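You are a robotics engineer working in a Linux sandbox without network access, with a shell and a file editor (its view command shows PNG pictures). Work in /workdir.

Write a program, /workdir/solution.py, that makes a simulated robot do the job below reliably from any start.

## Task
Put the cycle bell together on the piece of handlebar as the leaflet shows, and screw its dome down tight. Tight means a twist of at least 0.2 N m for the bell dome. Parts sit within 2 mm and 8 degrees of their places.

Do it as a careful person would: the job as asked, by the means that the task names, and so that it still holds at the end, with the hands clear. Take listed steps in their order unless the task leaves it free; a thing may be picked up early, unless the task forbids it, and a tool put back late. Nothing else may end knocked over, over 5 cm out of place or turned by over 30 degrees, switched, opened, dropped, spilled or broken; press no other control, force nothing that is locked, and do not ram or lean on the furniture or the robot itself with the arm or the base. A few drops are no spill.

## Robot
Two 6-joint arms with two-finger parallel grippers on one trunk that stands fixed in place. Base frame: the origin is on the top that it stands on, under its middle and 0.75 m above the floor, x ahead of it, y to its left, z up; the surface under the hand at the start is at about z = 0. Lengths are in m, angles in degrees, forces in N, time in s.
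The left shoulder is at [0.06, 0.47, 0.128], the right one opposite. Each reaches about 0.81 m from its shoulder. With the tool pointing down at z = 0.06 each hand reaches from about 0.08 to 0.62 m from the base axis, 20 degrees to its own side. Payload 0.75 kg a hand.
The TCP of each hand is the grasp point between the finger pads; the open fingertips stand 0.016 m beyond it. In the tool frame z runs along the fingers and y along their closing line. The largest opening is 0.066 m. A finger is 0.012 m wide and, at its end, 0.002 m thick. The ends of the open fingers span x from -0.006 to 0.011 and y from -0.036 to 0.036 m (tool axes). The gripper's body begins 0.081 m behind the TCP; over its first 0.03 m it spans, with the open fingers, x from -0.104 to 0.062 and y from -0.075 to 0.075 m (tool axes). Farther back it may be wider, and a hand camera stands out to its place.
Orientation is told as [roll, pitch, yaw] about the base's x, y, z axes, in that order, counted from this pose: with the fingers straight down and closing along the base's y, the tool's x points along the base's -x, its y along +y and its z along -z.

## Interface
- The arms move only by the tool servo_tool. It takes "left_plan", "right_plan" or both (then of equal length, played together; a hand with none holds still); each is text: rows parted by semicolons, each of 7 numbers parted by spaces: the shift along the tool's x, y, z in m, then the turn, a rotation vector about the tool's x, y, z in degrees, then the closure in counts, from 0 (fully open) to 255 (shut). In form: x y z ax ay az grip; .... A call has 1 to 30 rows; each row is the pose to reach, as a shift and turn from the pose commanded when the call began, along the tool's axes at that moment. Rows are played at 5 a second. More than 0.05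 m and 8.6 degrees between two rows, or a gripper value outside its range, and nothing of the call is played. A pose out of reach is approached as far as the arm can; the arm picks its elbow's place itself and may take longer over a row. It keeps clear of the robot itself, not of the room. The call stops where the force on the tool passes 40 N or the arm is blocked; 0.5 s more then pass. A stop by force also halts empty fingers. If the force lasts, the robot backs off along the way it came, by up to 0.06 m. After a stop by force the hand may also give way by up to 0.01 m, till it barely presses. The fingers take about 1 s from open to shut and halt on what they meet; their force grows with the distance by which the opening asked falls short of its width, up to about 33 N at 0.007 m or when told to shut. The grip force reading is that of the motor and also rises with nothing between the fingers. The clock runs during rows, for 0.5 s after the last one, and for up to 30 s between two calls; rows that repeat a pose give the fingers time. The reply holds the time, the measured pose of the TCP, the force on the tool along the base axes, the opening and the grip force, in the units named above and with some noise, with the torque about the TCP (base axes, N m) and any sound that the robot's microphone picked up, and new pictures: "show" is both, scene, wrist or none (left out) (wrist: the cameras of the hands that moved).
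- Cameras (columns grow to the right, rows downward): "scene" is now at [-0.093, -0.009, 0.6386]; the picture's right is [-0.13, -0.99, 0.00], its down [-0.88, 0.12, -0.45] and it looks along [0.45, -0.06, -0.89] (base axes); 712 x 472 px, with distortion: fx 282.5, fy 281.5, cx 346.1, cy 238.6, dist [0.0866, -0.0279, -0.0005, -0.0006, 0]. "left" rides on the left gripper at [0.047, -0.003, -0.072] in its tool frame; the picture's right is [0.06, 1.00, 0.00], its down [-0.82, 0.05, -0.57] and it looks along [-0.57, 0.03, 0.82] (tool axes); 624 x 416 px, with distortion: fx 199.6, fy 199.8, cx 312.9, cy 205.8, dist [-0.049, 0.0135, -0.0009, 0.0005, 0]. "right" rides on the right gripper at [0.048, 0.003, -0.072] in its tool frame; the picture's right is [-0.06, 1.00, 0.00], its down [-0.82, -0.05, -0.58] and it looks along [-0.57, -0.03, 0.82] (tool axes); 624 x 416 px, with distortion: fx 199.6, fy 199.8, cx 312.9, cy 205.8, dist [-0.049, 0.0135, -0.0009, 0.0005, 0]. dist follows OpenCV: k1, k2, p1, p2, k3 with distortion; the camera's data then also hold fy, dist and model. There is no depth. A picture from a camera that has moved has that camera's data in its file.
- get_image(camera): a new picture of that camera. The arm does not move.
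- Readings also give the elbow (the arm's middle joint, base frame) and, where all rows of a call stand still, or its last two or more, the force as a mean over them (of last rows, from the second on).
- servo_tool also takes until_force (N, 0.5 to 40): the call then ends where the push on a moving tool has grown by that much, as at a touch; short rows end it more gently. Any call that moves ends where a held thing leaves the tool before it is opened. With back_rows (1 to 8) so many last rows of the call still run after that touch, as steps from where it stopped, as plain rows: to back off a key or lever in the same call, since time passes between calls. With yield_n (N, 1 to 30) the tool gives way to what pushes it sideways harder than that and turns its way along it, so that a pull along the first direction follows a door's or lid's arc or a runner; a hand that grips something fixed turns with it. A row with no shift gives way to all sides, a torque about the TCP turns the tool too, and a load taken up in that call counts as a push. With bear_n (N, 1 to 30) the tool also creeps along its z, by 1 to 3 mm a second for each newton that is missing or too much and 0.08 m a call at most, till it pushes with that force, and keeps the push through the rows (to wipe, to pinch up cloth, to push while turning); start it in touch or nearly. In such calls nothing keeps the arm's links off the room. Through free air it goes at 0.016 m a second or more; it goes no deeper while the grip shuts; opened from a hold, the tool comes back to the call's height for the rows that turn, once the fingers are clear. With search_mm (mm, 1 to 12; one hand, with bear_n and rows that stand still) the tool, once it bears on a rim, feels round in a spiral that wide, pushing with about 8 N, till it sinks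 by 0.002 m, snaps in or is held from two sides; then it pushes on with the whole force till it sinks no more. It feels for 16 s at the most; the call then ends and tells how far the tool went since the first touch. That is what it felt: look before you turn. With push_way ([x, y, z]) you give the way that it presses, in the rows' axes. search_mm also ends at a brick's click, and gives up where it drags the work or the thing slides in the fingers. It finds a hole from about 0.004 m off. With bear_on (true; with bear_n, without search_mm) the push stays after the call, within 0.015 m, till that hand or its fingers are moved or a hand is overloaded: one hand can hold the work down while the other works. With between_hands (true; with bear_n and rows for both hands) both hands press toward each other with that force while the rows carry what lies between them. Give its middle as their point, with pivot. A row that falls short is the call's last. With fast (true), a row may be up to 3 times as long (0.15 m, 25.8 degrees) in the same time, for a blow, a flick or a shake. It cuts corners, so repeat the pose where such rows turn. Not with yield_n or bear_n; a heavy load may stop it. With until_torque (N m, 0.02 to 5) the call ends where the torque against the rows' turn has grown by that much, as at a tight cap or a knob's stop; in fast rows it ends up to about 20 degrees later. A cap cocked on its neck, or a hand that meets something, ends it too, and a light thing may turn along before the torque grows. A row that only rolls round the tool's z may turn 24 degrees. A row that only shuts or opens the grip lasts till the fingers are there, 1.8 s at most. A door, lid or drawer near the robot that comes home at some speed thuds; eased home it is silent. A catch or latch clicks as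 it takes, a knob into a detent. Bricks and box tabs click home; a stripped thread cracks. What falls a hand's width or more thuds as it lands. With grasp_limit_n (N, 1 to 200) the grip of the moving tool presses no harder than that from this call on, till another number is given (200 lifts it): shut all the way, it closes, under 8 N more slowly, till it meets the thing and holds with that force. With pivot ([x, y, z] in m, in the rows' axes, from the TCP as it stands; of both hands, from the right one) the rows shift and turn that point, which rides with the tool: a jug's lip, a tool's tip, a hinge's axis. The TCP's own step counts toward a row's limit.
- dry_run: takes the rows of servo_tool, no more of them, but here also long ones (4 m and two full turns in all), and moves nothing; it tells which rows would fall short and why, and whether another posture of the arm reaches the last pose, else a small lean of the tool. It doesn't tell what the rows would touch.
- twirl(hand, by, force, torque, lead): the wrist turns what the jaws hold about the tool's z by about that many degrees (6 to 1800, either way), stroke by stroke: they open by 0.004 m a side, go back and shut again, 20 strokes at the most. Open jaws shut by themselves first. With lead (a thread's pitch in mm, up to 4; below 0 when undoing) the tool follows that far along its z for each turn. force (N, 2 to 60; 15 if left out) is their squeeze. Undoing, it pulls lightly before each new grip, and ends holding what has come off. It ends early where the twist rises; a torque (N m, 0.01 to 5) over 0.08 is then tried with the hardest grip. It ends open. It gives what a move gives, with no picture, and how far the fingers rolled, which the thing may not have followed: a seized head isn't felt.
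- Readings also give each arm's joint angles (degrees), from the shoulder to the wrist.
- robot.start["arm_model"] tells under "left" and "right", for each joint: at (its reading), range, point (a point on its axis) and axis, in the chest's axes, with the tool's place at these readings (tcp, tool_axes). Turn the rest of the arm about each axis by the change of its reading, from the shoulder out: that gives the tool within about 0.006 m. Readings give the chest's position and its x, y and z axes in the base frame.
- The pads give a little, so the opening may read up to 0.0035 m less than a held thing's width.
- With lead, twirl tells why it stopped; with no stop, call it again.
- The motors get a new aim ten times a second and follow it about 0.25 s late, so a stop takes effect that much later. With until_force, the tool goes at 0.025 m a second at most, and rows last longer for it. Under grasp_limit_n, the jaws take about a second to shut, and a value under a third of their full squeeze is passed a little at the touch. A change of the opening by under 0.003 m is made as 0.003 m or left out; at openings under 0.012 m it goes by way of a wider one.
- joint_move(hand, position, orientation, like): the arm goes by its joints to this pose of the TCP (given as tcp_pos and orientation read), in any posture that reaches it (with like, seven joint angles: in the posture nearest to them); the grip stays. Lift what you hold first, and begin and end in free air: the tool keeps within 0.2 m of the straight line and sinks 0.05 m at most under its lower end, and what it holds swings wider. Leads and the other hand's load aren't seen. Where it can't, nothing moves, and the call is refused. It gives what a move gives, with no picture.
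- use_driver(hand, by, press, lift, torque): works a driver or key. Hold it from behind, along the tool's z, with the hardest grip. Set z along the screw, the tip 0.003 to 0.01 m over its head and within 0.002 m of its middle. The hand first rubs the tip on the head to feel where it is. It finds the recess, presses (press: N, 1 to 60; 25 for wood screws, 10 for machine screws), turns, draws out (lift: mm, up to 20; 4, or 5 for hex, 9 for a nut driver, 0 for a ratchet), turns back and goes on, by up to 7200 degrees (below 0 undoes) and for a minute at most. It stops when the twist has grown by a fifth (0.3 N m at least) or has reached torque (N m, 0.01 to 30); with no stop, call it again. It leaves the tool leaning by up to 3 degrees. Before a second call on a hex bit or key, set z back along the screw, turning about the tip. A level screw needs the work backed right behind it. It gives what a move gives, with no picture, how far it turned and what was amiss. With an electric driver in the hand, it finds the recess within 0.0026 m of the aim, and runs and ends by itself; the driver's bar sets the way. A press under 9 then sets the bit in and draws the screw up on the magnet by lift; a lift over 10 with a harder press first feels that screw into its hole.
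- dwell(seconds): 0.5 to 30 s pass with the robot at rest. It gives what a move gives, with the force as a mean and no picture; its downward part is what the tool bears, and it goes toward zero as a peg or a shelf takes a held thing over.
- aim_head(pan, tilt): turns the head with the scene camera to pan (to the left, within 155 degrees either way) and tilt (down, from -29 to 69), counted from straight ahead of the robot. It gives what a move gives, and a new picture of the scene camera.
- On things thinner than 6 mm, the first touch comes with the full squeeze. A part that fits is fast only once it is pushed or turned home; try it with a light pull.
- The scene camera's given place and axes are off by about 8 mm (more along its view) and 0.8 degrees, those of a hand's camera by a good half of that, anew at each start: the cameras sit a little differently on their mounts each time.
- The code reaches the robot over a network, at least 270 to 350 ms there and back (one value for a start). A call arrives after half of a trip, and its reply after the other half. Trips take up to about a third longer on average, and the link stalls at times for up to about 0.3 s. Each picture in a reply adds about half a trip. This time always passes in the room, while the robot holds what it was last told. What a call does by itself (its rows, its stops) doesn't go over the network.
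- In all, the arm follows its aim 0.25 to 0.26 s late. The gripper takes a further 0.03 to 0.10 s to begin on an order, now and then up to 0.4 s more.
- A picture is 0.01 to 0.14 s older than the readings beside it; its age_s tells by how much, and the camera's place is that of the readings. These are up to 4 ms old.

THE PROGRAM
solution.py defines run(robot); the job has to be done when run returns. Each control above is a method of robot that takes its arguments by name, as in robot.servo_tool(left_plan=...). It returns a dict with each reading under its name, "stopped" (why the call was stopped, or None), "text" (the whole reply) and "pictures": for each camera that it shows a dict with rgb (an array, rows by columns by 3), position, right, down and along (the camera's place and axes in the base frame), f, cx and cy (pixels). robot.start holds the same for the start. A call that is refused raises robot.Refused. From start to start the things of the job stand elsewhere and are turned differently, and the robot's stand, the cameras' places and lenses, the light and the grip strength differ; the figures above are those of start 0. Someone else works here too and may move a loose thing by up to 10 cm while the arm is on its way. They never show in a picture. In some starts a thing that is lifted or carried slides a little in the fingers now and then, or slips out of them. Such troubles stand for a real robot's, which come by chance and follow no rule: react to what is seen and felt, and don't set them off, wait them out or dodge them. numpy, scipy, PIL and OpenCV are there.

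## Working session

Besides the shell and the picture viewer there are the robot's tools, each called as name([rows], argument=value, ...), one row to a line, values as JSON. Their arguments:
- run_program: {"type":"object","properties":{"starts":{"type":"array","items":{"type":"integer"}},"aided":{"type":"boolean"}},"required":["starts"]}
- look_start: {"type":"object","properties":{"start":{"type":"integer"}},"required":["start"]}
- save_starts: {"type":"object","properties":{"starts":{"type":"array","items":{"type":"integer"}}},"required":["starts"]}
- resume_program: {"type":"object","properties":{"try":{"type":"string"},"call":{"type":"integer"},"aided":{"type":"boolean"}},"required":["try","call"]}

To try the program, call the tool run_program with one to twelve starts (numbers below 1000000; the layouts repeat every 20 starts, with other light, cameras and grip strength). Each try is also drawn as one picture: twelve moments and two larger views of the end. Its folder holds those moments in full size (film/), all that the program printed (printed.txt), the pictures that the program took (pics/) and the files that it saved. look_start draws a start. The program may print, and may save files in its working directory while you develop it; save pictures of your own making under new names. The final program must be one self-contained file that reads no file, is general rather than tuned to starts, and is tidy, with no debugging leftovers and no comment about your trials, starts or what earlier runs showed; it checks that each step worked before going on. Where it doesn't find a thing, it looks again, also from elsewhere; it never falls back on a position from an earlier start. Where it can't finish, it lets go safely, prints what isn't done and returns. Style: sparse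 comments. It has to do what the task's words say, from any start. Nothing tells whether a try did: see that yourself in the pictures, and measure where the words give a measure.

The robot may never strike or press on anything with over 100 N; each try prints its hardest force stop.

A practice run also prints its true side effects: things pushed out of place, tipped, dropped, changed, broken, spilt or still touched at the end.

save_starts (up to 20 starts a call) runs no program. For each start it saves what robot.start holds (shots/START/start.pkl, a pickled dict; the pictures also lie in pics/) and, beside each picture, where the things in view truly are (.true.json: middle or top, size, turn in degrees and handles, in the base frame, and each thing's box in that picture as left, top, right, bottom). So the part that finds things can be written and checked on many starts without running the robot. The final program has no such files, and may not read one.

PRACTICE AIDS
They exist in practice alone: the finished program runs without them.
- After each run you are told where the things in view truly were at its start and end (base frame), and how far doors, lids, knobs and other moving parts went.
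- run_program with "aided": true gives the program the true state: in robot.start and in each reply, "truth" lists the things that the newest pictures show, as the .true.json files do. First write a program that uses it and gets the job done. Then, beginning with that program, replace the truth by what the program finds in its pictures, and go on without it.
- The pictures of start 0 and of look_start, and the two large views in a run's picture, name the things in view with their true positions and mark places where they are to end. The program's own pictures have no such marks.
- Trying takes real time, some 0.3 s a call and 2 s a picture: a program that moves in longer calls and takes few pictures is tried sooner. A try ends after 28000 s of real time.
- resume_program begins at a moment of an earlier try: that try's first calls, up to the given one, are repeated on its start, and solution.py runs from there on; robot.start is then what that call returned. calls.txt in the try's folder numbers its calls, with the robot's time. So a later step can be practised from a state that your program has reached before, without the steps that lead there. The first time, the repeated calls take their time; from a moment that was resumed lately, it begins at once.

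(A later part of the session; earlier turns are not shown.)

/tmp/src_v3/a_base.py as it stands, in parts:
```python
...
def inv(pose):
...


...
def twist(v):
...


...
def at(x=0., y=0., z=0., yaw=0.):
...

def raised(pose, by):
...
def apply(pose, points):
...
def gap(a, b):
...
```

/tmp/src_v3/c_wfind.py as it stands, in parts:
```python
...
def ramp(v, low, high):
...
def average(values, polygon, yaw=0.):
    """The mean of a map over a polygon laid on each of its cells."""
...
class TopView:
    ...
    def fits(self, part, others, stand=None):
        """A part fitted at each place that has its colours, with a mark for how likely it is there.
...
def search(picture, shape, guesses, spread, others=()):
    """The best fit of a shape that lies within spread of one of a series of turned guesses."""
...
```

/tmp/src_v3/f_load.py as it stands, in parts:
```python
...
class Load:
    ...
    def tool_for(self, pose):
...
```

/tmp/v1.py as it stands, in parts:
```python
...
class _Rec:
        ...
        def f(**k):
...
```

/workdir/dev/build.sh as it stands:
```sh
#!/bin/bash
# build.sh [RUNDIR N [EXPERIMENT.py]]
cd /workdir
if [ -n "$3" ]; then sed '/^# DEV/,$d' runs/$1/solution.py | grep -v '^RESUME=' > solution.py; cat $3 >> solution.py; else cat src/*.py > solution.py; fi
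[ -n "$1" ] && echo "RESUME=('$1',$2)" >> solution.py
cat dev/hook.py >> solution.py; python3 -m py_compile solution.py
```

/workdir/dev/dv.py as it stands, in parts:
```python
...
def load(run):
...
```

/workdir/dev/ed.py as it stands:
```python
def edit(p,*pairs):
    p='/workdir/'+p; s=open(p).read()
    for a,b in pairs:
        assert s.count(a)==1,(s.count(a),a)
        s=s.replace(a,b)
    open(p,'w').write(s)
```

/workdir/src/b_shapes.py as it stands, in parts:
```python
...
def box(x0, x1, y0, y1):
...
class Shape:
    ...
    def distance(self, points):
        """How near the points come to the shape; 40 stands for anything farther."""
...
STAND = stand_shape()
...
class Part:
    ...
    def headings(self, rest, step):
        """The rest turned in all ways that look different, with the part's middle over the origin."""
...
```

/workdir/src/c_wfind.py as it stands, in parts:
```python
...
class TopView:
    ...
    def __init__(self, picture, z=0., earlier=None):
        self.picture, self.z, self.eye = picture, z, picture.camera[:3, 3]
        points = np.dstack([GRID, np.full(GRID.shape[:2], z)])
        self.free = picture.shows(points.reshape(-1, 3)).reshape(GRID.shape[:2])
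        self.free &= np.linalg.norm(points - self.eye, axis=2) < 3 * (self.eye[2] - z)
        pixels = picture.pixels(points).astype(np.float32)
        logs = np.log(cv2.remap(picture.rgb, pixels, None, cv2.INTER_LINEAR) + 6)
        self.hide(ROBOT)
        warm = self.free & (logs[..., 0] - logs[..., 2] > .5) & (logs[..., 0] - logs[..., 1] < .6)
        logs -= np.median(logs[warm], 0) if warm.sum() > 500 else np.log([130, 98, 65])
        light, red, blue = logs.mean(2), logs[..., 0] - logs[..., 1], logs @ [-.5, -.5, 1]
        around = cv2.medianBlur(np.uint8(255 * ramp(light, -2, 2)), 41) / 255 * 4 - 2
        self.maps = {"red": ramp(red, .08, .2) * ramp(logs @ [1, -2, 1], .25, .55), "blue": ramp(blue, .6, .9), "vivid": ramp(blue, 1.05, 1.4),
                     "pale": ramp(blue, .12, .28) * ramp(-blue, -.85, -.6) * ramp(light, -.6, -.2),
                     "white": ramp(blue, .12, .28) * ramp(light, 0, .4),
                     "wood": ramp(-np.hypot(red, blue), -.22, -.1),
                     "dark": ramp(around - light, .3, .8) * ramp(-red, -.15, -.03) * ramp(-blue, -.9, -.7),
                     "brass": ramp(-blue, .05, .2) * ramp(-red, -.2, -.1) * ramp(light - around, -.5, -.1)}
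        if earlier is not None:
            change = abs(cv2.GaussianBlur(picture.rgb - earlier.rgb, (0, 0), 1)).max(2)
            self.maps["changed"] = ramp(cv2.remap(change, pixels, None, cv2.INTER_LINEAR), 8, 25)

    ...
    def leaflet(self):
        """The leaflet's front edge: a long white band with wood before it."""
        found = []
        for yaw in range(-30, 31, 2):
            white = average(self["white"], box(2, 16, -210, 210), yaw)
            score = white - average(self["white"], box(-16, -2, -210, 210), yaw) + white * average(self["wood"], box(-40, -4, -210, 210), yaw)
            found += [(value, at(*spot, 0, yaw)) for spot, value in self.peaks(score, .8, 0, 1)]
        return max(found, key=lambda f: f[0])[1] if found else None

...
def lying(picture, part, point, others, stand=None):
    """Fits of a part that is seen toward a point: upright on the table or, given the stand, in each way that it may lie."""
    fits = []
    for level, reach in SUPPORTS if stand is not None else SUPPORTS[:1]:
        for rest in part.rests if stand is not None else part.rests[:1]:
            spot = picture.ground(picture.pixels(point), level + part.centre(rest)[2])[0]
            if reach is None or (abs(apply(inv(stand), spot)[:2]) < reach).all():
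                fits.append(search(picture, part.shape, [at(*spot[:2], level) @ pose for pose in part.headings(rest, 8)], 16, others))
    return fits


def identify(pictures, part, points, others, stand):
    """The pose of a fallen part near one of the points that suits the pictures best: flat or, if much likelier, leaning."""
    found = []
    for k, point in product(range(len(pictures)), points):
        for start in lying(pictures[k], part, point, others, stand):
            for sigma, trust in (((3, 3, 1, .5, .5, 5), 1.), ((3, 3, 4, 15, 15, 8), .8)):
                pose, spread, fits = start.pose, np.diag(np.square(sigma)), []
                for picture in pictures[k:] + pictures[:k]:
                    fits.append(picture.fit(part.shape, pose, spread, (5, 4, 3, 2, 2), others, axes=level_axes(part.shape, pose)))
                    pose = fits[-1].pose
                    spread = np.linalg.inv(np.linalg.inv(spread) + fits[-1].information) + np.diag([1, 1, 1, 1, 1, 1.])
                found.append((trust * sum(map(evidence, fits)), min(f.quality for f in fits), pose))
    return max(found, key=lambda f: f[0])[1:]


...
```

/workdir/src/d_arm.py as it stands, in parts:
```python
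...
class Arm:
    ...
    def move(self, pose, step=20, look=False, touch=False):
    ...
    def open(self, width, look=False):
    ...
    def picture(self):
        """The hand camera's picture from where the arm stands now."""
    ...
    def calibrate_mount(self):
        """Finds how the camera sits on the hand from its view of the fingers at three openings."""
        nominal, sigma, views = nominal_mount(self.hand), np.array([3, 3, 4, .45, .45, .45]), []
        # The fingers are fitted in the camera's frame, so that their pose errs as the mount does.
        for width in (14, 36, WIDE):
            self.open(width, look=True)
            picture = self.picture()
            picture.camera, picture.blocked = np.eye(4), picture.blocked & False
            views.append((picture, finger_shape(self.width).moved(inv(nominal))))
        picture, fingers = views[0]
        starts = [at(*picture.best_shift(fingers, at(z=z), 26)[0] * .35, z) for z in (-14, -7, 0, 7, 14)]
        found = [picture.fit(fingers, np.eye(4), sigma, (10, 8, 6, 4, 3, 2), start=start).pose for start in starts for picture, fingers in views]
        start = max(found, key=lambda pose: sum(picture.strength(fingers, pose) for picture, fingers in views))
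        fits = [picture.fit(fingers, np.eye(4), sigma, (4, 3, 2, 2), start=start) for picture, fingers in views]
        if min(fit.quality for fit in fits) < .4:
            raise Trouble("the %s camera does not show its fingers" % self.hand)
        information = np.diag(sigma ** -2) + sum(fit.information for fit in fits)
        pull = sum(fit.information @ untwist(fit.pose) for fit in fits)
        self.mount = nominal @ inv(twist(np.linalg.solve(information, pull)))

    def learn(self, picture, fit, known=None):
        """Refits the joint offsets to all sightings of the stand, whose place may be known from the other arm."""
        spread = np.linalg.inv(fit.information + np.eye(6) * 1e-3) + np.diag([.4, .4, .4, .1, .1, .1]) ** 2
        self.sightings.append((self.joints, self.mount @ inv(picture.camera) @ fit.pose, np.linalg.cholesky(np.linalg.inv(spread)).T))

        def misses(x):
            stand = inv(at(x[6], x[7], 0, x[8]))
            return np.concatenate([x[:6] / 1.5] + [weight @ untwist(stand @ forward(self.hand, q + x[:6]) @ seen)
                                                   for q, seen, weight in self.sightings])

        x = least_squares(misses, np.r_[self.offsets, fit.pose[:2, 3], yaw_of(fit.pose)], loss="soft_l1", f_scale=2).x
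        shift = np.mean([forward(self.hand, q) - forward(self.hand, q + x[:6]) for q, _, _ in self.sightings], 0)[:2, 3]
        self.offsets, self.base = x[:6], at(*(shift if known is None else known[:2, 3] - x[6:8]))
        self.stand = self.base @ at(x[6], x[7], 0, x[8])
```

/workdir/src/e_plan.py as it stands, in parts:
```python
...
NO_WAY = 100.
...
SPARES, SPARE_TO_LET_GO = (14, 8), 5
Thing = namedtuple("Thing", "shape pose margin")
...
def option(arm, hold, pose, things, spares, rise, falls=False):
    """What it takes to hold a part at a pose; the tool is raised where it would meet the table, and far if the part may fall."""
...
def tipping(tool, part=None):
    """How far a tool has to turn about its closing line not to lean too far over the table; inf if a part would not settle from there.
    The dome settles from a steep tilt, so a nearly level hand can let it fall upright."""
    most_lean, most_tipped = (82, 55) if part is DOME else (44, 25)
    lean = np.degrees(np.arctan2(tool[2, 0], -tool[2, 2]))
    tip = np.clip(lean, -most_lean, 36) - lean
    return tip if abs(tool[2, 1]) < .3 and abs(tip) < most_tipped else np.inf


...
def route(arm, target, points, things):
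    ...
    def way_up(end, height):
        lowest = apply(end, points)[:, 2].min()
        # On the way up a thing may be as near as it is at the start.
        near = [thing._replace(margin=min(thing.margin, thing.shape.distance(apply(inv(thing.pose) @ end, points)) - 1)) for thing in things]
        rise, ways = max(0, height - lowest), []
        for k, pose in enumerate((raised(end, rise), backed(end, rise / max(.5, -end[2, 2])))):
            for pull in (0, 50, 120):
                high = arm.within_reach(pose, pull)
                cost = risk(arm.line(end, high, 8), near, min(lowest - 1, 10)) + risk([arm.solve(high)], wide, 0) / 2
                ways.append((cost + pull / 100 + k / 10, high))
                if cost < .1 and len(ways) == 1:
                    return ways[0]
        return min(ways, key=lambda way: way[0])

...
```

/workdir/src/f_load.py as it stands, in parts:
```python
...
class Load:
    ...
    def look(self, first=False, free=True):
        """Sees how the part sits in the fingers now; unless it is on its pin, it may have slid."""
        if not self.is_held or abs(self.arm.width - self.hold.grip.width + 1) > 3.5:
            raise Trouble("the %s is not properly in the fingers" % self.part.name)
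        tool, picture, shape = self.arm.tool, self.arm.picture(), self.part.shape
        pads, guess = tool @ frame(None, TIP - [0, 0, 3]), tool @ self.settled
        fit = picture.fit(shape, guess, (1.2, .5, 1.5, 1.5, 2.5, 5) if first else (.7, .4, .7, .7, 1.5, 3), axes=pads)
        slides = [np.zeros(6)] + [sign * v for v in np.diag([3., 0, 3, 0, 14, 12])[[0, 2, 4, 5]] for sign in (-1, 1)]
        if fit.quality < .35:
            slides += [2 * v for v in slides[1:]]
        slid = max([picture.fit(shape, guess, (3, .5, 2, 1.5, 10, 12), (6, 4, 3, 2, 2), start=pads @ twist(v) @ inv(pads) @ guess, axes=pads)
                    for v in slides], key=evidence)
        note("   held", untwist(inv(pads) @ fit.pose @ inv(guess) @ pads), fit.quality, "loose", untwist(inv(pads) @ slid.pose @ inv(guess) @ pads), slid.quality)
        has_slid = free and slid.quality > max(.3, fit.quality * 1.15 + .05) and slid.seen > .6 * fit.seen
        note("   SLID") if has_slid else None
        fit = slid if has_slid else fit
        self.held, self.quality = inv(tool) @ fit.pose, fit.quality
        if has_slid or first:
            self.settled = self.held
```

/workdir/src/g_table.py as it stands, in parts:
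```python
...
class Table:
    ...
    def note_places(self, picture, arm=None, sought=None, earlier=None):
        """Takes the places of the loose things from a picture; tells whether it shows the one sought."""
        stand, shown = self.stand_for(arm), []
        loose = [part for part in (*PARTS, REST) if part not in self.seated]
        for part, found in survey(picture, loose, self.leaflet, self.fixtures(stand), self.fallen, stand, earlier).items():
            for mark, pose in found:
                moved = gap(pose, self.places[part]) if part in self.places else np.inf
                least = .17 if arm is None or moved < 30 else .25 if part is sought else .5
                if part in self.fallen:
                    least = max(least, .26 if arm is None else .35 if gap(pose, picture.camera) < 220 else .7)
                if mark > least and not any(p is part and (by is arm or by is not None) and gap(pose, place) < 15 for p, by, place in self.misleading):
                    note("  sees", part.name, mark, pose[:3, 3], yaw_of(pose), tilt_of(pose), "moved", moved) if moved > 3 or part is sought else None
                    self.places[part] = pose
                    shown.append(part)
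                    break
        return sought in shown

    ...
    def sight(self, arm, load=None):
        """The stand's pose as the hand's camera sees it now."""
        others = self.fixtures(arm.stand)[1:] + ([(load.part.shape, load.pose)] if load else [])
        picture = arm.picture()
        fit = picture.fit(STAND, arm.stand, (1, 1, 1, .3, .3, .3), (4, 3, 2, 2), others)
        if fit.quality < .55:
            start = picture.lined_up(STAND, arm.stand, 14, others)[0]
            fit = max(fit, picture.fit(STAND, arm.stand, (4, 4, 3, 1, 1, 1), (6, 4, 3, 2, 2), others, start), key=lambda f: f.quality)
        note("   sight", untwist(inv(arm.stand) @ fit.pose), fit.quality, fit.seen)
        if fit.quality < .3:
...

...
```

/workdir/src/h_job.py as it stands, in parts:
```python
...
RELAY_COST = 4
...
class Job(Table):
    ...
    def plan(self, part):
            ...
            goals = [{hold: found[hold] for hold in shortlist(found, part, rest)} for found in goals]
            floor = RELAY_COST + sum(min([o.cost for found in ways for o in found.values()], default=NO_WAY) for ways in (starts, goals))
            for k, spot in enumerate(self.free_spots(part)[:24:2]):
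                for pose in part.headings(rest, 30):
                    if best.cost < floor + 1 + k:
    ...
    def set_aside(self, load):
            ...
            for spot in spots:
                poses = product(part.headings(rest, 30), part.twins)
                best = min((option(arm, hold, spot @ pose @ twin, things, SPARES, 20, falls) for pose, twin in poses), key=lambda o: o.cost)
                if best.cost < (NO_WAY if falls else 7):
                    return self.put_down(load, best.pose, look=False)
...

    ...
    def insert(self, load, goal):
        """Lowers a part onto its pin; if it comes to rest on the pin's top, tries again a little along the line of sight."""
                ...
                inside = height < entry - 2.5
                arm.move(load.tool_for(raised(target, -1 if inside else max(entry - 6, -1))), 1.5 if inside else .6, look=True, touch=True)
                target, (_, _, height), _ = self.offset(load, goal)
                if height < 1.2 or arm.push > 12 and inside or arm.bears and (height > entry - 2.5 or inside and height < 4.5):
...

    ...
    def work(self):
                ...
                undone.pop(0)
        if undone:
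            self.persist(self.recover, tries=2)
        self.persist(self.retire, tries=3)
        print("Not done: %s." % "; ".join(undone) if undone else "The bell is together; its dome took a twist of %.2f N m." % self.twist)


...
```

```bash
cd /workdir; python3 - <<'E'
import sys; sys.path.insert(0,'dev')
from ed import edit
edit('src/c_wfind.py',
('''ramp(logs @ [1, -2, 1], .25, .55), "blue": ramp(blue, .6, .9), "vivid": ramp(blue, 1.05, 1.4),''',
'''ramp(logs @ [1, -2, 1], .25, .55),
                     "blue": ramp(blue, .6, .9),
                     "vivid": ramp(blue, 1.05, 1.4),'''),
('''            score = white - average(self["white"], box(-16, -2, -210, 210), yaw) + white * average(self["wood"], box(-40, -4, -210, 210), yaw)
''','''            wood = average(self["wood"], box(-40, -4, -210, 210), yaw)
            score = white - average(self["white"], box(-16, -2, -210, 210), yaw) + white * wood
'''),
('''                fits.append(search(picture, part.shape, [at(*spot[:2], level) @ pose for pose in part.headings(rest, 8)], 16, others))
''','''                guesses = [at(*spot[:2], level) @ pose for pose in part.headings(rest, 8)]
                fits.append(search(picture, part.shape, guesses, 16, others))
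'''),
("np.diag([1, 1, 1, 1, 1, 1.])","np.eye(6)"))
edit('src/d_arm.py',
("start=start).pose for start in starts for picture, fingers in views]","start=start).pose\n                 for start in starts for picture, fingers in views]"),
('''        self.sightings.append((self.joints, self.mount @ inv(picture.camera) @ fit.pose, np.linalg.cholesky(np.linalg.inv(spread)).T))
''','''        weights = np.linalg.cholesky(np.linalg.inv(spread)).T
        self.sightings.append((self.joints, self.mount @ inv(picture.camera) @ fit.pose, weights))
'''))
edit('src/e_plan.py',
('''    """How far a tool has to turn about its closing line not to lean too far over the table; inf if a part would not settle from there.
    The dome settles from a steep tilt, so a nearly level hand can let it fall upright."""''',
'''    """How far a tool has to turn about its closing line not to lean too far over the table; inf if a part would not
    settle from there. The dome settles from a steep tilt, so a nearly level hand can let it fall upright."""'''),
('''        near = [thing._replace(margin=min(thing.margin, thing.shape.distance(apply(inv(thing.pose) @ end, points)) - 1)) for thing in things]
''','''        near = [Thing(shape, pose, min(margin, shape.distance(apply(inv(pose) @ end, points)) - 1))
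                for shape, pose, margin in things]
'''))
edit('src/f_load.py',
('''        slid = max([picture.fit(shape, guess, (3, .5, 2, 1.5, 10, 12), (6, 4, 3, 2, 2), start=pads @ twist(v) @ inv(pads) @ guess, axes=pads)
                    for v in slides], key=evidence)
''','''        starts = [pads @ twist(v) @ inv(pads) @ guess for v in slides]
        slid = max([picture.fit(shape, guess, (3, .5, 2, 1.5, 10, 12), (6, 4, 3, 2, 2), start=start, axes=pads)
                    for start in starts], key=evidence)
'''))
edit('src/g_table.py',
('''                if mark > least and not any(p is part and (by is arm or by is not None) and gap(pose, place) < 15 for p, by, place in self.misleading):
''','''                ruled_out = [place for other, by, place in self.misleading if other is part and (arm is None or by is not None)]
                if mark > least and all(gap(pose, place) >= 15 for place in ruled_out):
'''),
('''            fit = max(fit, picture.fit(STAND, arm.stand, (4, 4, 3, 1, 1, 1), (6, 4, 3, 2, 2), others, start), key=lambda f: f.quality)
''','''            wider = picture.fit(STAND, arm.stand, (4, 4, 3, 1, 1, 1), (6, 4, 3, 2, 2), others, start)
            fit = max(fit, wider, key=lambda f: f.quality)
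'''))
edit('src/h_job.py',
('''            floor = RELAY_COST + sum(min([o.cost for found in ways for o in found.values()], default=NO_WAY) for ways in (starts, goals))
''','''            floor = RELAY_COST + sum(min([o.cost for found in ways for o in found.values()], default=NO_WAY)
                                     for ways in (starts, goals))
'''),
('''                poses = product(part.headings(rest, 30), part.twins)
                best = min((option(arm, hold, spot @ pose @ twin, things, SPARES, 20, falls) for pose, twin in poses), key=lambda o: o.cost)
''','''                poses = [spot @ pose @ twin for pose, twin in product(part.headings(rest, 30), part.twins)]
                best = min((option(arm, hold, pose, things, SPARES, 20, falls) for pose in poses), key=lambda o: o.cost)
'''),
('''                arm.move(load.tool_for(raised(target, -1 if inside else max(entry - 6, -1))), 1.5 if inside else .6, look=True, touch=True)
''','''                lower, step = (-1, 1.5) if inside else (max(entry - 6, -1), .6)
                arm.move(load.tool_for(raised(target, lower)), step, look=True, touch=True)
'''),
('''        print("Not done: %s." % "; ".join(undone) if undone else "The bell is together; its dome took a twist of %.2f N m." % self.twist)
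''','''        if undone:
            print("Not done: %s." % "; ".join(undone))
        else:
            print("The bell is together; its dome took a twist of %.2f N m." % self.twist)
'''))
E
python3 dev/final.py; awk 'length>122 {print FILENAME": "FNR": "$0}' src/*.py | grep -v "note(" | cut -c5-200
```

```text
unused ['__getitem__']
attrs once []
1782 lines; over 140: 0 over 130: 1 over 120: 43
a_base.py: 102:     return np.r_[q, np.degrees([np.arctan2(m[1, 2], m[0, 2]), np.arccos(np.clip(m[2, 2], -1, 1)), np.arctan2(m[2, 1], -m[2, 0])])]
b_shapes.py: 113:         profile = [(radius, 0.)] + list(zip(radius * np.cos(a) ** (2 / power), skirt + (height - skirt) * np.sin(a) ** (2 / power)))
b_shapes.py: 156:     pad = [[-25.5, -8.1], [-23.4, -8.1], [-22.4, -7.1], [-22.4, 7.1], [-23.4, 8.1], [-25.5, 8.1], [-26.5, 7.1], [-26.5, -7.1]]
b_shapes.py: 218:     sections = np.array([[-81, -27, 27, 5, 42], [-48, -26, 22, 5, 30], [-29.5, -19, 18, 3, 22.5], [15.7, -1.8, 8.4, 0, 2.2]])
c_vision.py: 103:         score = np.tanh(cv2.dilate(step, np.ones((1, 3))) / 15)[np.arange(len(i)), k] @ shape.weight[i] / shape.weight[i].sum()
c_vision.py: 119:         """The pose that fits the edges best, given a guess and its spread (or covariance) along its own or the given axes."""
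c_wfind.py: 27:     """A picture laid flat at the height z, as maps of how each place differs from the wood, and from an earlier picture."""
c_wfind.py: 104:             blob = average(self["changed"], circle(part.radius / 2 + 4)) - average(self["changed"], circle(2 * part.radius + 15))
c_wfind.py: 135:     fits = [picture.fit(shape, starts[k], (15, 15, .3, .1, .1, 10), (3, 2, 2, 2), others, axes=level_axes(shape, starts[k]))
c_wfind.py: 141:     """Fits of a part that is seen toward a point: upright on the table or, given the stand, in each way that it may lie."""
c_wfind.py: 153:     """The pose of a fallen part near one of the points that suits the pictures best: flat or, if much likelier, leaning."""
c_wfind.py: 160:                     fits.append(picture.fit(part.shape, pose, spread, (5, 4, 3, 2, 2), others, axes=level_axes(part.shape, pose)))
e_plan.py: 60:     """What it takes to hold a part at a pose; the tool is raised where it would meet the table, and far if the part may fall."""
e_plan.py: 89:     ways = [Way(starts[hold].cost + ends[hold].cost, arm, hold, starts[hold], ends[hold]) for hold in starts if hold in ends]
e_plan.py: 119:     """Options to lay a part down with the likeliest of the holds in starts; let go a little tipped, it settles by itself."""
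e_plan.py: 149:             worst = max(worst, crowding(swept, near) + max(0, floor - swept[:, 2].min()) + NO_WAY * (room_for(arm, q) < -3))
g_table.py: 25:                 + [Thing(shape, pose, 39 if shape is MAST else 15) for shape, pose in ROBOT] + [Thing(LEAFLET, self.leaflet, 25)]
g_table.py: 57:         view = next((view for distance in distances for view in self.viewpoints(arm, point, distance, spins, clear)), None)
g_table.py: 73:             picture = self.look_at(arm, guess[:3, 3] + [0, 0, 40], [distance], [spin], False) if len(arm.sightings) < 4 else None
g_table.py: 76:             start = search(picture, STAND, [guess @ at(yaw=yaw) for yaw in (-6, -3, 0, 3, 6)], 36, self.fixtures(guess)[1:]).pose
g_table.py: 114:         for part, found in survey(picture, loose, self.leaflet, self.fixtures(stand), self.fallen, stand, earlier).items():
g_table.py: 120:                 ruled_out = [place for other, by, place in self.misleading if other is part and (arm is None or by is not None)]
g_table.py: 137:         return self.note_places(picture, sought=part, earlier=self.overview if usual and picture is not self.overview else None)
g_table.py: 168:             quality, pose = identify([picture], part, [part.centre(place), part.centre(self.places[part])], others, arm.stand)
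g_table.py: 205:         fit = picture.fit(part.shape, pose, (3, 3, 1.3, tilt, tilt, 5), (4, 3, 2, 2), others, start, level_axes(part.shape, pose))
h_job.py: 200:         """Lowers a part onto its pin; if it comes to rest on the pin's top, tries again a little along the line of sight."""
h_job.py: 211:                 if height < 1.2 or arm.push > 12 and inside or arm.bears and (height > entry - 2.5 or inside and height < 4.5):
h_job.py: 232:                 goal = min([part.goal @ twin for twin in part.twins], key=lambda g: abs(wrap(yaw_of(g) - yaw_of(way.end.pose))))
h_job.py: 245:         """Looks at the bell with the hand turned to yaw; gives the poses on the stand of the part and the lever, where seen."""
h_job.py: 258:             fit = max([picture.fit(other.shape, start, sigma, (4, 3, 2, 2), others, axes=axes) for start in starts], key=evidence)
h_job.py: 307:             askew = [p for p in (LEVER, STRIKER) if p in seen and abs(wrap(yaw_of(seen[p]) - yaw_of(p.goal), p.period)) > allowed]
h_job.py: 323:         """Turns on in small steps with the hardest grip, till it is enough or the pads slip; gives the greatest twist felt."""
```

```bash
cd /workdir; python3 dev/final.py && python3 -m py_compile solution.py && cp solution.py /workdir/dev/final_v4.py; md5sum solution.py; grep -n "#" solution.py | grep -v -- "-----" | cut -c1-150
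```

```text
unused ['__getitem__']
attrs once []
1782 lines; over 140: 0 over 130: 1 over 120: 43
5f1eb258a7099892ccd86e41ed8cbe76  solution.py
78:# The upper arms are kept from leaning far back, where the room is not seen.
112:# Colour cues: weights on red, green and blue that rise from outside an edge to inside it.
300:# Corners of a finger in the tool frame, with y counted from the inner face of its tip.
355:# The leaflet leans back from its front edge, which runs along y through the origin.
358:# A place to hold a part. x, y, z: its middle; yaw: the tool's turn on it; width: its size between the fingers;
359:# bite: how far the fingertips reach past it; cost: how poor a choice it is; handle: not used to mount the part;
360:# roll: 90 where the fingers close on the part's top and bottom.
551:# What a fallen part may lie on: its height, and its half size about the stand's middle.
679:    # Each peak over the turns gets its chance, and so do the turns next to the highest.
734:# How far each joint trails its command, at first guess.
892:        # The fingers are fitted in the camera's frame, so that their pose errs as the mount does.
930:# How much wider than a part the fingers are opened to take it, and to let it go.
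934:# A hold on a part at a pose: what it costs, the tool's pose and the opening.
947:        # To line a part up over its pin the camera has to look down on it.
1080:        # On the way up a thing may be as near as it is at the start.
1101:        # The way across may bow toward the shoulder.
1174:        # Loose things have places in the base frame, seated ones in the stand's.
1370:# A part let go this far above its place slides home by itself.
1372:# The dome's thread takes about three turns.
1382:        # Whether the bell has been checked since anything last came near it.
1404:        # What fell onto the bell is taken off first, so that the parts under it can be checked.
1644:        # The open hand finds its place more exactly; closing there centres the part.
1653:        # The lever lies tipped on its pin till the bridge is on, and the height of the flat bridge is hard to see.
1711:                # Stiff this early, the dome sits askew on its thread: it is turned back to start again.
```

run_program(starts=[1010,1011,1012,1013,1014,1015,1016,1017,1018,1019])

```text
start 1010: the program ran to its end; ended at 702 s after 244 calls; force stops 0; side effects: none; picture: runs/032_start1010/film.png
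truly, at the start (base frame, m): red thumb lever middle [0.188, -0.147, 0.008], turned 41.0 degrees; cream gear wheel middle [0.275, 0.183, 0.005], turned -119.0 degrees; blue gear bridge middle [0.242, -0.107, 0.003], turned -71.0 degrees; bell striker middle [0.284, -0.038, 0.011], turned 38.0 degrees; bell dome middle [0.015, -0.151, 0.015], turned 100.0 degrees; bell leaflet middle [0.449, -0.011, 0.133], turned -90.0 degrees; striker rest middle [0.185, -0.23, 0.01], turned -90.0 degrees
truly, at the end (base frame, m): red thumb lever middle [0.201, -0.023, 0.054], turned -86.0 degrees; cream gear wheel middle [0.225, -0.035, 0.051], turned -115.0 degrees; blue gear bridge middle [0.216, -0.028, 0.06], turned 146.0 degrees; bell striker middle [0.225, -0.02, 0.06], turned -89.0 degrees; bell dome middle [0.225, -0.02, 0.068], turned 76.0 degrees; scrap tray middle [0.22, 0.52, 0.013], turned -90.0 degrees; striker rest middle [0.185, -0.23, 0.01], turned -90.0 degrees; cracked seal middle [0.315, 0.59, 0.007], turned -90.0 degrees; new seal middle [0.13, 0.6, 0.007], turned -90.0 degrees; pump leaflet middle [0.488, 0.71, 0.133], turned -90.0 degrees; bell leaflet middle [0.449, -0.011, 0.133], turned -90.0 degrees
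Trouble: the right hand was stopped on its way.
The bell is together; its dome took a twist of 0.57 N m.

start 1011: the program ran to its end; ended at 597 s after 229 calls; force stops 0; side effects: none; picture: runs/032_start1011/film.png
truly, at the start (base frame, m): red thumb lever middle [0.261, 0.229, 0.008], turned -62.0 degrees; cream gear wheel middle [0.211, -0.118, 0.005], turned 39.0 degrees; blue gear bridge middle [0.285, -0.017, 0.003], turned -107.0 degrees; bell striker middle [0.172, 0.095, 0.011], turned 82.0 degrees; bell dome middle [0.021, 0.147, 0.015], turned 39.0 degrees; bell leaflet middle [0.463, 0.069, 0.133], turned -94.0 degrees; striker rest middle [0.185, -0.18, 0.01], turned -90.0 degrees; scrap tray middle [0.22, 0.57, 0.013], turned -90.0 degrees; cracked seal middle [0.315, 0.64, 0.007], turned -90.0 degrees
truly, at the end (base frame, m): red thumb lever middle [0.201, 0.027, 0.054], turned -90.0 degrees; bell dome middle [0.225, 0.03, 0.068], turned 127.0 degrees; scrap tray middle [0.22, 0.57, 0.013], turned -90.0 degrees; striker rest middle [0.185, -0.18, 0.01], turned -90.0 degrees; cracked seal middle [0.315, 0.64, 0.007], turned -90.0 degrees; bell leaflet middle [0.463, 0.069, 0.133], turned -94.0 degrees; new seal middle [0.13, 0.65, 0.007], turned -90.0 degrees; pump leaflet middle [0.488, 0.76, 0.133], turned -90.0 degrees
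The bell is together; its dome took a twist of 0.47 N m.

start 1012: the program ran to its end; ended at 586 s after 219 calls; force stops 0; side effects: none; picture: runs/032_start1012/film.png
truly, at the start (base frame, m): red thumb lever middle [0.215, -0.029, 0.008], turned 91.0 degrees; cream gear wheel middle [0.39, -0.005, 0.005], turned 101.0 degrees; blue gear bridge middle [0.267, -0.139, 0.003], turned -63.0 degrees; bell striker middle [0.395, -0.084, 0.011], turned -66.0 degrees; bell dome middle [0.402, 0.09, 0.015], turned -25.0 degrees; striker rest middle [0.285, -0.23, 0.01], turned -90.0 degrees; bell leaflet middle [0.589, -0.02, 0.133], turned -90.0 degrees
truly, at the end (base frame, m): red thumb lever middle [0.301, -0.023, 0.054], turned -89.0 degrees; bell dome middle [0.325, -0.02, 0.068], turned 54.0 degrees; scrap tray middle [0.32, 0.52, 0.013], turned -90.0 degrees; striker rest middle [0.285, -0.23, 0.01], turned -90.0 degrees; cracked seal middle [0.415, 0.59, 0.007], turned -90.0 degrees; new seal middle [0.23, 0.6, 0.007], turned -90.0 degrees; bell leaflet middle [0.589, -0.02, 0.133], turned -90.0 degrees; pump leaflet middle [0.589, 0.71, 0.133], turned -90.0 degrees
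The bell is together; its dome took a twist of 0.49 N m.

start 1013: the program ran to its end; ended at 606 s after 227 calls; force stops 0; side effects: none; picture: runs/032_start1013/film.png
truly, at the start (base frame, m): red thumb lever middle [0.159, 0.106, 0.008], turned 138.0 degrees; cream gear wheel middle [0.444, -0.174, 0.005], turned 77.0 degrees; blue gear bridge middle [0.389, 0.031, 0.003], turned -108.0 degrees; bell striker middle [0.417, 0.166, 0.011], turned -159.0 degrees; bell dome middle [0.255, -0.043, 0.015], turned 49.0 degrees; striker rest middle [0.285, -0.18, 0.01], turned -90.0 degrees; bell leaflet middle [0.591, 0.036, 0.133], turned -88.0 degrees; scrap tray middle [0.32, 0.57, 0.013], turned -90.0 degrees
truly, at the end (base frame, m): red thumb lever middle [0.301, 0.027, 0.054], turned -87.0 degrees; bell dome middle [0.325, 0.03, 0.068], turned 15.0 degrees; scrap tray middle [0.32, 0.57, 0.013], turned -90.0 degrees; striker rest middle [0.285, -0.18, 0.01], turned -90.0 degrees; cracked seal middle [0.415, 0.64, 0.007], turned -90.0 degrees; new seal middle [0.23, 0.65, 0.007], turned -90.0 degrees; bell leaflet middle [0.591, 0.036, 0.133], turned -88.0 degrees
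The bell is together; its dome took a twist of 0.54 N m.

start 1014: the program ran to its end; ended at 664 s after 232 calls; force stops 0; side effects: none; picture: runs/032_start1014/film.png
truly, at the start (base frame, m): red thumb lever middle [0.208, 0.094, 0.008], turned 70.0 degrees; cream gear wheel middle [0.259, -0.054, 0.005], turned -124.0 degrees; blue gear bridge middle [0.365, -0.125, 0.003], turned -66.0 degrees; bell striker middle [0.277, 0.08, 0.011], turned -120.0 degrees; bell dome middle [0.439, -0.05, 0.015], turned -29.0 degrees; striker rest middle [0.285, -0.28, 0.01], turned -90.0 degrees; bell leaflet middle [0.589, -0.07, 0.133], turned -90.0 degrees; scrap tray middle [0.32, 0.47, 0.013], turned -90.0 degrees
truly, at the end (base frame, m): red thumb lever middle [0.301, -0.073, 0.054], turned -90.0 degrees; cream gear wheel middle [0.325, -0.084, 0.051], turned 83.0 degrees; blue gear bridge middle [0.316, -0.079, 0.06], turned 146.0 degrees; bell striker middle [0.325, -0.07, 0.06], turned -90.0 degrees; bell dome middle [0.325, -0.07, 0.068], turned -69.0 degrees; scrap tray middle [0.32, 0.47, 0.013], turned -90.0 degrees; striker rest middle [0.285, -0.28, 0.01], turned -90.0 degrees; cracked seal middle [0.415, 0.54, 0.007], turned -90.0 degrees; new seal middle [0.23, 0.55, 0.007], turned -90.0 degrees; pump leaflet middle [0.588, 0.66, 0.133], turned -90.0 degrees; bell leaflet middle [0.589, -0.07, 0.133], turned -90.0 degrees
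Trouble: the gear wheel has moved.
The bell is together; its dome took a twist of 0.62 N m.

start 1015: the program ran to its end; ended at 592 s after 217 calls; force stops 0; side effects: none; picture: runs/032_start1015/film.png
truly, at the start (base frame, m): red thumb lever middle [0.197, 0.239, 0.008], turned 91.0 degrees; cream gear wheel middle [0.376, 0.107, 0.005], turned -125.0 degrees; blue gear bridge middle [0.302, -0.082, 0.003], turned -53.0 degrees; bell striker middle [0.237, -0.067, 0.011], turned -18.0 degrees; bell dome middle [0.205, 0.065, 0.015], turned -12.0 degrees; bell leaflet middle [0.529, 0.093, 0.133], turned -89.0 degrees; striker rest middle [0.285, -0.18, 0.01], turned -90.0 degrees; scrap tray middle [0.32, 0.57, 0.013], turned -90.0 degrees
truly, at the end (base frame, m): red thumb lever middle [0.301, 0.027, 0.054], turned -91.0 degrees; bell dome middle [0.325, 0.03, 0.068], turned -22.0 degrees; scrap tray middle [0.32, 0.57, 0.013], turned -90.0 degrees; striker rest middle [0.285, -0.18, 0.01], turned -90.0 degrees; bell leaflet middle [0.529, 0.093, 0.133], turned -89.0 degrees; cracked seal middle [0.415, 0.64, 0.007], turned -90.0 degrees; new seal middle [0.23, 0.65, 0.007], turned -90.0 degrees
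Trouble: the thumb lever has moved.
The bell is together; its dome took a twist of 0.54 N m.

start 1016: the program ran to its end; ended at 543 s after 192 calls; force stops 0; side effects: none; picture: runs/032_start1016/film.png
truly, at the start (base frame, m): red thumb lever middle [0.506, -0.072, 0.008], turned -60.0 degrees; cream gear wheel middle [0.369, 0.156, 0.005], turned -79.0 degrees; blue gear bridge middle [0.3, -0.229, 0.003], turned -44.0 degrees; bell striker middle [0.168, -0.172, 0.011], turned 10.0 degrees; bell dome middle [0.143, -0.06, 0.015], turned 23.0 degrees; striker rest middle [0.335, -0.33, 0.01], turned -90.0 degrees; bell leaflet middle [0.649, -0.205, 0.133], turned -90.0 degrees
truly, at the end (base frame, m): red thumb lever middle [0.351, -0.123, 0.054], turned -88.0 degrees; cream gear wheel middle [0.375, -0.135, 0.051], turned 24.0 degrees; blue gear bridge middle [0.366, -0.128, 0.06], turned -34.0 degrees; bell striker middle [0.375, -0.12, 0.06], turned -89.0 degrees; bell dome middle [0.375, -0.12, 0.068], turned -14.0 degrees; scrap tray middle [0.37, 0.42, 0.013], turned -90.0 degrees; striker rest middle [0.335, -0.33, 0.01], turned -90.0 degrees; new seal middle [0.28, 0.5, 0.007], turned -90.0 degrees; cracked seal middle [0.465, 0.49, 0.007], turned -90.0 degrees; bell leaflet middle [0.649, -0.205, 0.133], turned -90.0 degrees; pump leaflet middle [0.639, 0.61, 0.133], turned -90.0 degrees
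The bell is together; its dome took a twist of 0.63 N m.

start 1017: the program ran to its end; ended at 683 s after 258 calls; force stops 0; side effects: none; picture: runs/032_start1017/film.png
truly, at the start (base frame, m): red thumb lever middle [0.295, 0.053, 0.008], turned 45.0 degrees; cream gear wheel middle [0.402, 0.064, 0.005], turned -6.0 degrees; blue gear bridge middle [0.38, -0.158, 0.003], turned -61.0 degrees; bell striker middle [0.31, 0.123, 0.011], turned -73.0 degrees; bell dome middle [0.265, -0.042, 0.015], turned 156.0 degrees; striker rest middle [0.335, -0.23, 0.01], turned -90.0 degrees; bell leaflet middle [0.595, -0.141, 0.133], turned -102.0 degrees
truly, at the end (base frame, m): red thumb lever middle [0.351, -0.023, 0.054], turned -90.0 degrees; cream gear wheel middle [0.375, -0.034, 0.051], turned -165.0 degrees; blue gear bridge middle [0.365, -0.028, 0.06], turned -34.0 degrees; bell striker middle [0.375, -0.02, 0.06], turned 91.0 degrees; bell dome middle [0.375, -0.02, 0.068], turned 151.0 degrees; striker rest middle [0.335, -0.23, 0.01], turned -90.0 degrees; scrap tray middle [0.37, 0.52, 0.013], turned -90.0 degrees; new seal middle [0.28, 0.6, 0.007], turned -90.0 degrees; cracked seal middle [0.465, 0.59, 0.007], turned -90.0 degrees; bell leaflet middle [0.595, -0.141, 0.133], turned -102.0 degrees
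Trouble: the gear wheel has moved.
The bell is together; its dome took a twist of 0.56 N m.

start 1018: the program ran to its end; ended at 585 s after 217 calls; force stops 0; side effects: none; picture: runs/032_start1018/film.png
truly, at the start (base frame, m): red thumb lever middle [0.346, -0.049, 0.008], turned 93.0 degrees; cream gear wheel middle [0.237, -0.126, 0.005], turned 178.0 degrees; blue gear bridge middle [0.214, -0.076, 0.003], turned -42.0 degrees; bell striker middle [0.166, 0.066, 0.011], turned 144.0 degrees; bell dome middle [0.092, -0.154, 0.015], turned 158.0 degrees; bell leaflet middle [0.499, 0.048, 0.133], turned -95.0 degrees; striker rest middle [0.235, -0.18, 0.01], turned -90.0 degrees
truly, at the end (base frame, m): red thumb lever middle [0.251, 0.027, 0.054], turned -88.0 degrees; bell dome middle [0.275, 0.03, 0.068], turned 152.0 degrees; scrap tray middle [0.27, 0.57, 0.013], turned -90.0 degrees; striker rest middle [0.235, -0.18, 0.01], turned -90.0 degrees; cracked seal middle [0.365, 0.64, 0.007], turned -90.0 degrees; bell leaflet middle [0.499, 0.048, 0.133], turned -95.0 degrees; new seal middle [0.18, 0.65, 0.007], turned -90.0 degrees
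The bell is together; its dome took a twist of 0.53 N m.

start 1019: the program ran to its end; ended at 599 s after 221 calls; force stops 0; side effects: none; picture: runs/032_start1019/film.png
truly, at the start (base frame, m): red thumb lever middle [0.316, 0.211, 0.008], turned -61.0 degrees; cream gear wheel middle [0.063, 0.082, 0.005], turned -28.0 degrees; blue gear bridge middle [0.217, -0.094, 0.003], turned -45.0 degrees; bell striker middle [0.37, -0.142, 0.011], turned 34.0 degrees; bell dome middle [0.164, 0.213, 0.015], turned 149.0 degrees; bell leaflet middle [0.467, 0.108, 0.133], turned -92.0 degrees; striker rest middle [0.185, -0.18, 0.01], turned -90.0 degrees; scrap tray middle [0.22, 0.57, 0.013], turned -90.0 degrees; cracked seal middle [0.315, 0.64, 0.007], turned -90.0 degrees
truly, at the end (base frame, m): red thumb lever middle [0.201, 0.027, 0.054], turned -89.0 degrees; bell dome middle [0.225, 0.03, 0.068], turned 120.0 degrees; scrap tray middle [0.22, 0.57, 0.013], turned -90.0 degrees; striker rest middle [0.185, -0.18, 0.01], turned -90.0 degrees; bell leaflet middle [0.47, 0.11, 0.133], turned -91.0 degrees; cracked seal middle [0.315, 0.64, 0.007], turned -90.0 degrees; new seal middle [0.13, 0.65, 0.007], turned -90.0 degrees; pump leaflet middle [0.489, 0.76, 0.133], turned -90.0 degrees
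The bell is together; its dome took a twist of 0.61 N m.
```

```bash
cd /workdir; ls runs/032_start1010 runs/032_start1010/film; ls runs/032_start1010/pics | head -5; head -c 900 runs/032_start1010/calls.txt; echo; grep -n -i "stop\|reach\|block" runs/032_start1010/calls.txt | cut -c1-300 | head
```

```text
runs/032_start1010:
calls.txt
film
film.png
pics
printed.txt
solution.py

runs/032_start1010/film:
00_0s.png
01_38s.png
02_67s.png
03_106s.png
04_150s.png
05_190s.png
06_256s.png
07_311s.png
08_420s.png
09_552s.png
10_615s.png
11_702s.png
000_left.json
000_left.png
000_right.json
000_right.png
000_scene.json
1 3.0 s servo_tool
2 4.7 s servo_tool
3 6.3 s aim_head
4 9.2 s aim_head
5 16.3 s servo_tool
6 18.4 s servo_tool
7 20.6 s servo_tool
8 26.2 s servo_tool
9 27.9 s servo_tool
10 32.4 s servo_tool
11 38.0 s servo_tool
12 40.0 s servo_tool
13 44.8 s servo_tool
14 47.1 s servo_tool
15 52.1 s servo_tool
16 53.5 s servo_tool
17 59.7 s servo_tool
18 62.0 s servo_tool
19 64.5 s servo_tool
20 67.1 s servo_tool
21 68.4 s servo_tool
22 70.1 s servo_tool
23 72.5 s servo_tool
24 78.3 s servo_tool
25 83.2 s servo_tool
26 84.7 s servo_tool
27 88.1 s servo_tool
28 93.3 s servo_tool
29 94.4 s servo_tool
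30 97.2 s servo_tool
31 98.9 s servo_tool
32 100.4 s servo_tool
33 103.7 s servo_tool
34 105.6 s servo_tool
35 111.0 s servo_tool
36 114.1 s servo_tool
37 119.3 s servo_tool
38 121.1 s servo_tool
39 122.5 s aim_head
40 129.0 s servo_tool
41 130.7 s servo_tool
42 132.5 s servo_tool
43 138.1 s servo_tool
44 1
```

View /workdir/runs/032_start1019/film.png

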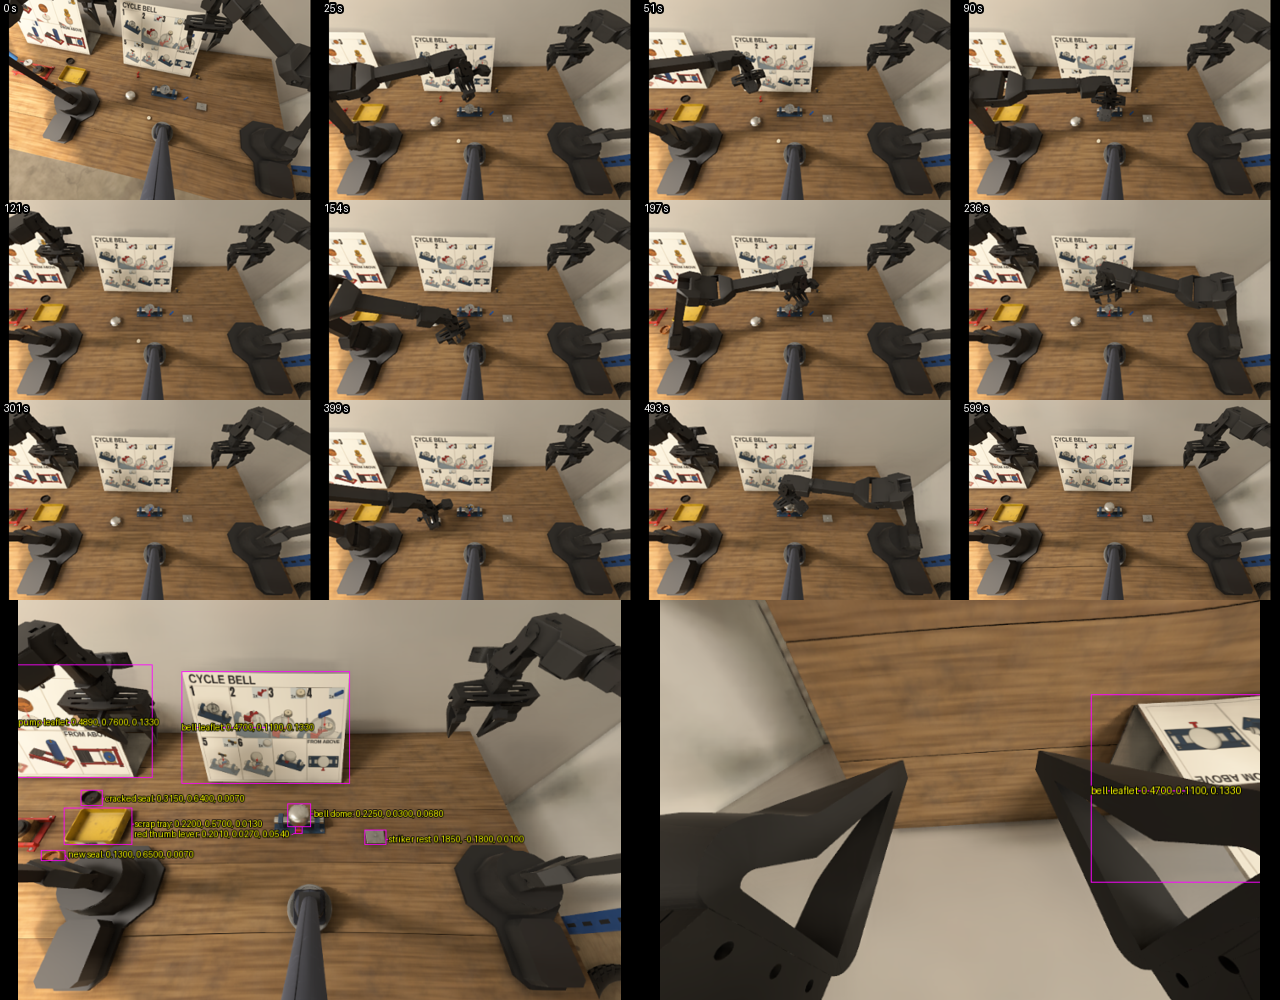

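```bash
cd /workdir; dev/build.sh
```

```text
(no output)
```

run_program(starts=[1010,1019], aided=true)

```text
start 1010: the program ran to its end; ended at 679 s after 245 calls; force stops 0; side effects: none; picture: runs/033_start1010/film.png
truly, at the start (base frame, m): red thumb lever middle [0.188, -0.147, 0.008], turned 41.0 degrees; cream gear wheel middle [0.275, 0.183, 0.005], turned -119.0 degrees; blue gear bridge middle [0.242, -0.107, 0.003], turned -71.0 degrees; bell striker middle [0.284, -0.038, 0.011], turned 38.0 degrees; bell dome middle [0.015, -0.151, 0.015], turned 100.0 degrees; bell leaflet middle [0.449, -0.011, 0.133], turned -90.0 degrees; striker rest middle [0.185, -0.23, 0.01], turned -90.0 degrees
truly, at the end (base frame, m): red thumb lever middle [0.201, -0.023, 0.054], turned -90.0 degrees; cream gear wheel middle [0.225, -0.034, 0.051], turned -108.0 degrees; blue gear bridge middle [0.216, -0.028, 0.06], turned 146.0 degrees; bell striker middle [0.225, -0.02, 0.06], turned -90.0 degrees; bell dome middle [0.225, -0.02, 0.068], turned -17.0 degrees; scrap tray middle [0.22, 0.52, 0.013], turned -90.0 degrees; striker rest middle [0.185, -0.23, 0.01], turned -90.0 degrees; cracked seal middle [0.315, 0.59, 0.007], turned -90.0 degrees; new seal middle [0.13, 0.6, 0.007], turned -90.0 degrees; pump leaflet middle [0.488, 0.71, 0.133], turned -90.0 degrees; bell leaflet middle [0.449, -0.011, 0.133], turned -90.0 degrees
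The bell is together; its dome took a twist of 0.43 N m.
calls 245 pics 94 t 678.5 cpu 63

start 1019: the program ran to its end; ended at 629 s after 234 calls; force stops 0; side effects: none; picture: runs/033_start1019/film.png
truly, at the start (base frame, m): red thumb lever middle [0.316, 0.211, 0.008], turned -61.0 degrees; cream gear wheel middle [0.063, 0.082, 0.005], turned -28.0 degrees; blue gear bridge middle [0.217, -0.094, 0.003], turned -45.0 degrees; bell striker middle [0.37, -0.142, 0.011], turned 34.0 degrees; bell dome middle [0.164, 0.213, 0.015], turned 149.0 degrees; bell leaflet middle [0.467, 0.108, 0.133], turned -92.0 degrees; striker rest middle [0.185, -0.18, 0.01], turned -90.0 degrees; scrap tray middle [0.22, 0.57, 0.013], turned -90.0 degrees; cracked seal middle [0.315, 0.64, 0.007], turned -90.0 degrees
truly, at the end (base frame, m): red thumb lever middle [0.201, 0.027, 0.054], turned -90.0 degrees; bell dome middle [0.225, 0.03, 0.068], turned 137.0 degrees; scrap tray middle [0.22, 0.57, 0.013], turned -90.0 degrees; striker rest middle [0.185, -0.18, 0.01], turned -90.0 degrees; cracked seal middle [0.315, 0.64, 0.007], turned -90.0 degrees; bell leaflet middle [0.471, 0.11, 0.133], turned -91.0 degrees; new seal middle [0.13, 0.65, 0.007], turned -90.0 degrees; pump leaflet middle [0.489, 0.76, 0.133], turned -90.0 degrees
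Trouble: the striker has moved.
The bell is together; its dome took a twist of 0.63 N m.
calls 234 pics 98 t 629.2 cpu 67
```

```bash
cd /workdir; python3 dev/check.py 033; grep -n -B6 -A4 "TROUBLE" runs/033_start1010/notes.txt | cut -c1-220; python3 - <<'E'
import pickle,numpy as np
s,l=pickle.load(open('/workdir/runs/033_start1019/log.pkl','rb')); last=None
for i,(n,k,r) in enumerate(l):
    for t in r.get('truth') or []:
        if t['name']=='bell leaflet':
            c=(tuple(np.round(np.array(t['centre'])*1000)),round(t['yaw']))
            if c!=last: print(i+1,r['t'],c,'prev seen',prev if last else None)
            last=c; prev=i+1
E
```

```text
033_start1010 |lev 0.0 +0 t3 @31 |gea 1.0 +0 t0 @69 |bri 0.9 +0 t2 @105 |str 0.0 +0 t0 @140 |dom 0.0 +0 t0 @169 F12 [0.5] STRAIGHTEN:1
033_start1019 |lev 0.0 +0 t3 @35 |gea 0.0 +0 t0 @69 |bri 0.9 +0 t2 @104 |str 0.0 +0 t0 @141 |dom 0.0 +0 t0 @163 F15 [0.69] SLID:1 RELAY:1 TROUBLE:1
1 1.3 ((np.float64(467.0), np.float64(108.0), np.float64(133.0)), -92) prev seen None
127 368.1 ((np.float64(469.0), np.float64(109.0), np.float64(133.0)), -91) prev seen 126
128 370.4 ((np.float64(470.0), np.float64(110.0), np.float64(133.0)), -91) prev seen 127
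129 372.0 ((np.float64(471.0), np.float64(110.0), np.float64(133.0)), -91) prev seen 128
```

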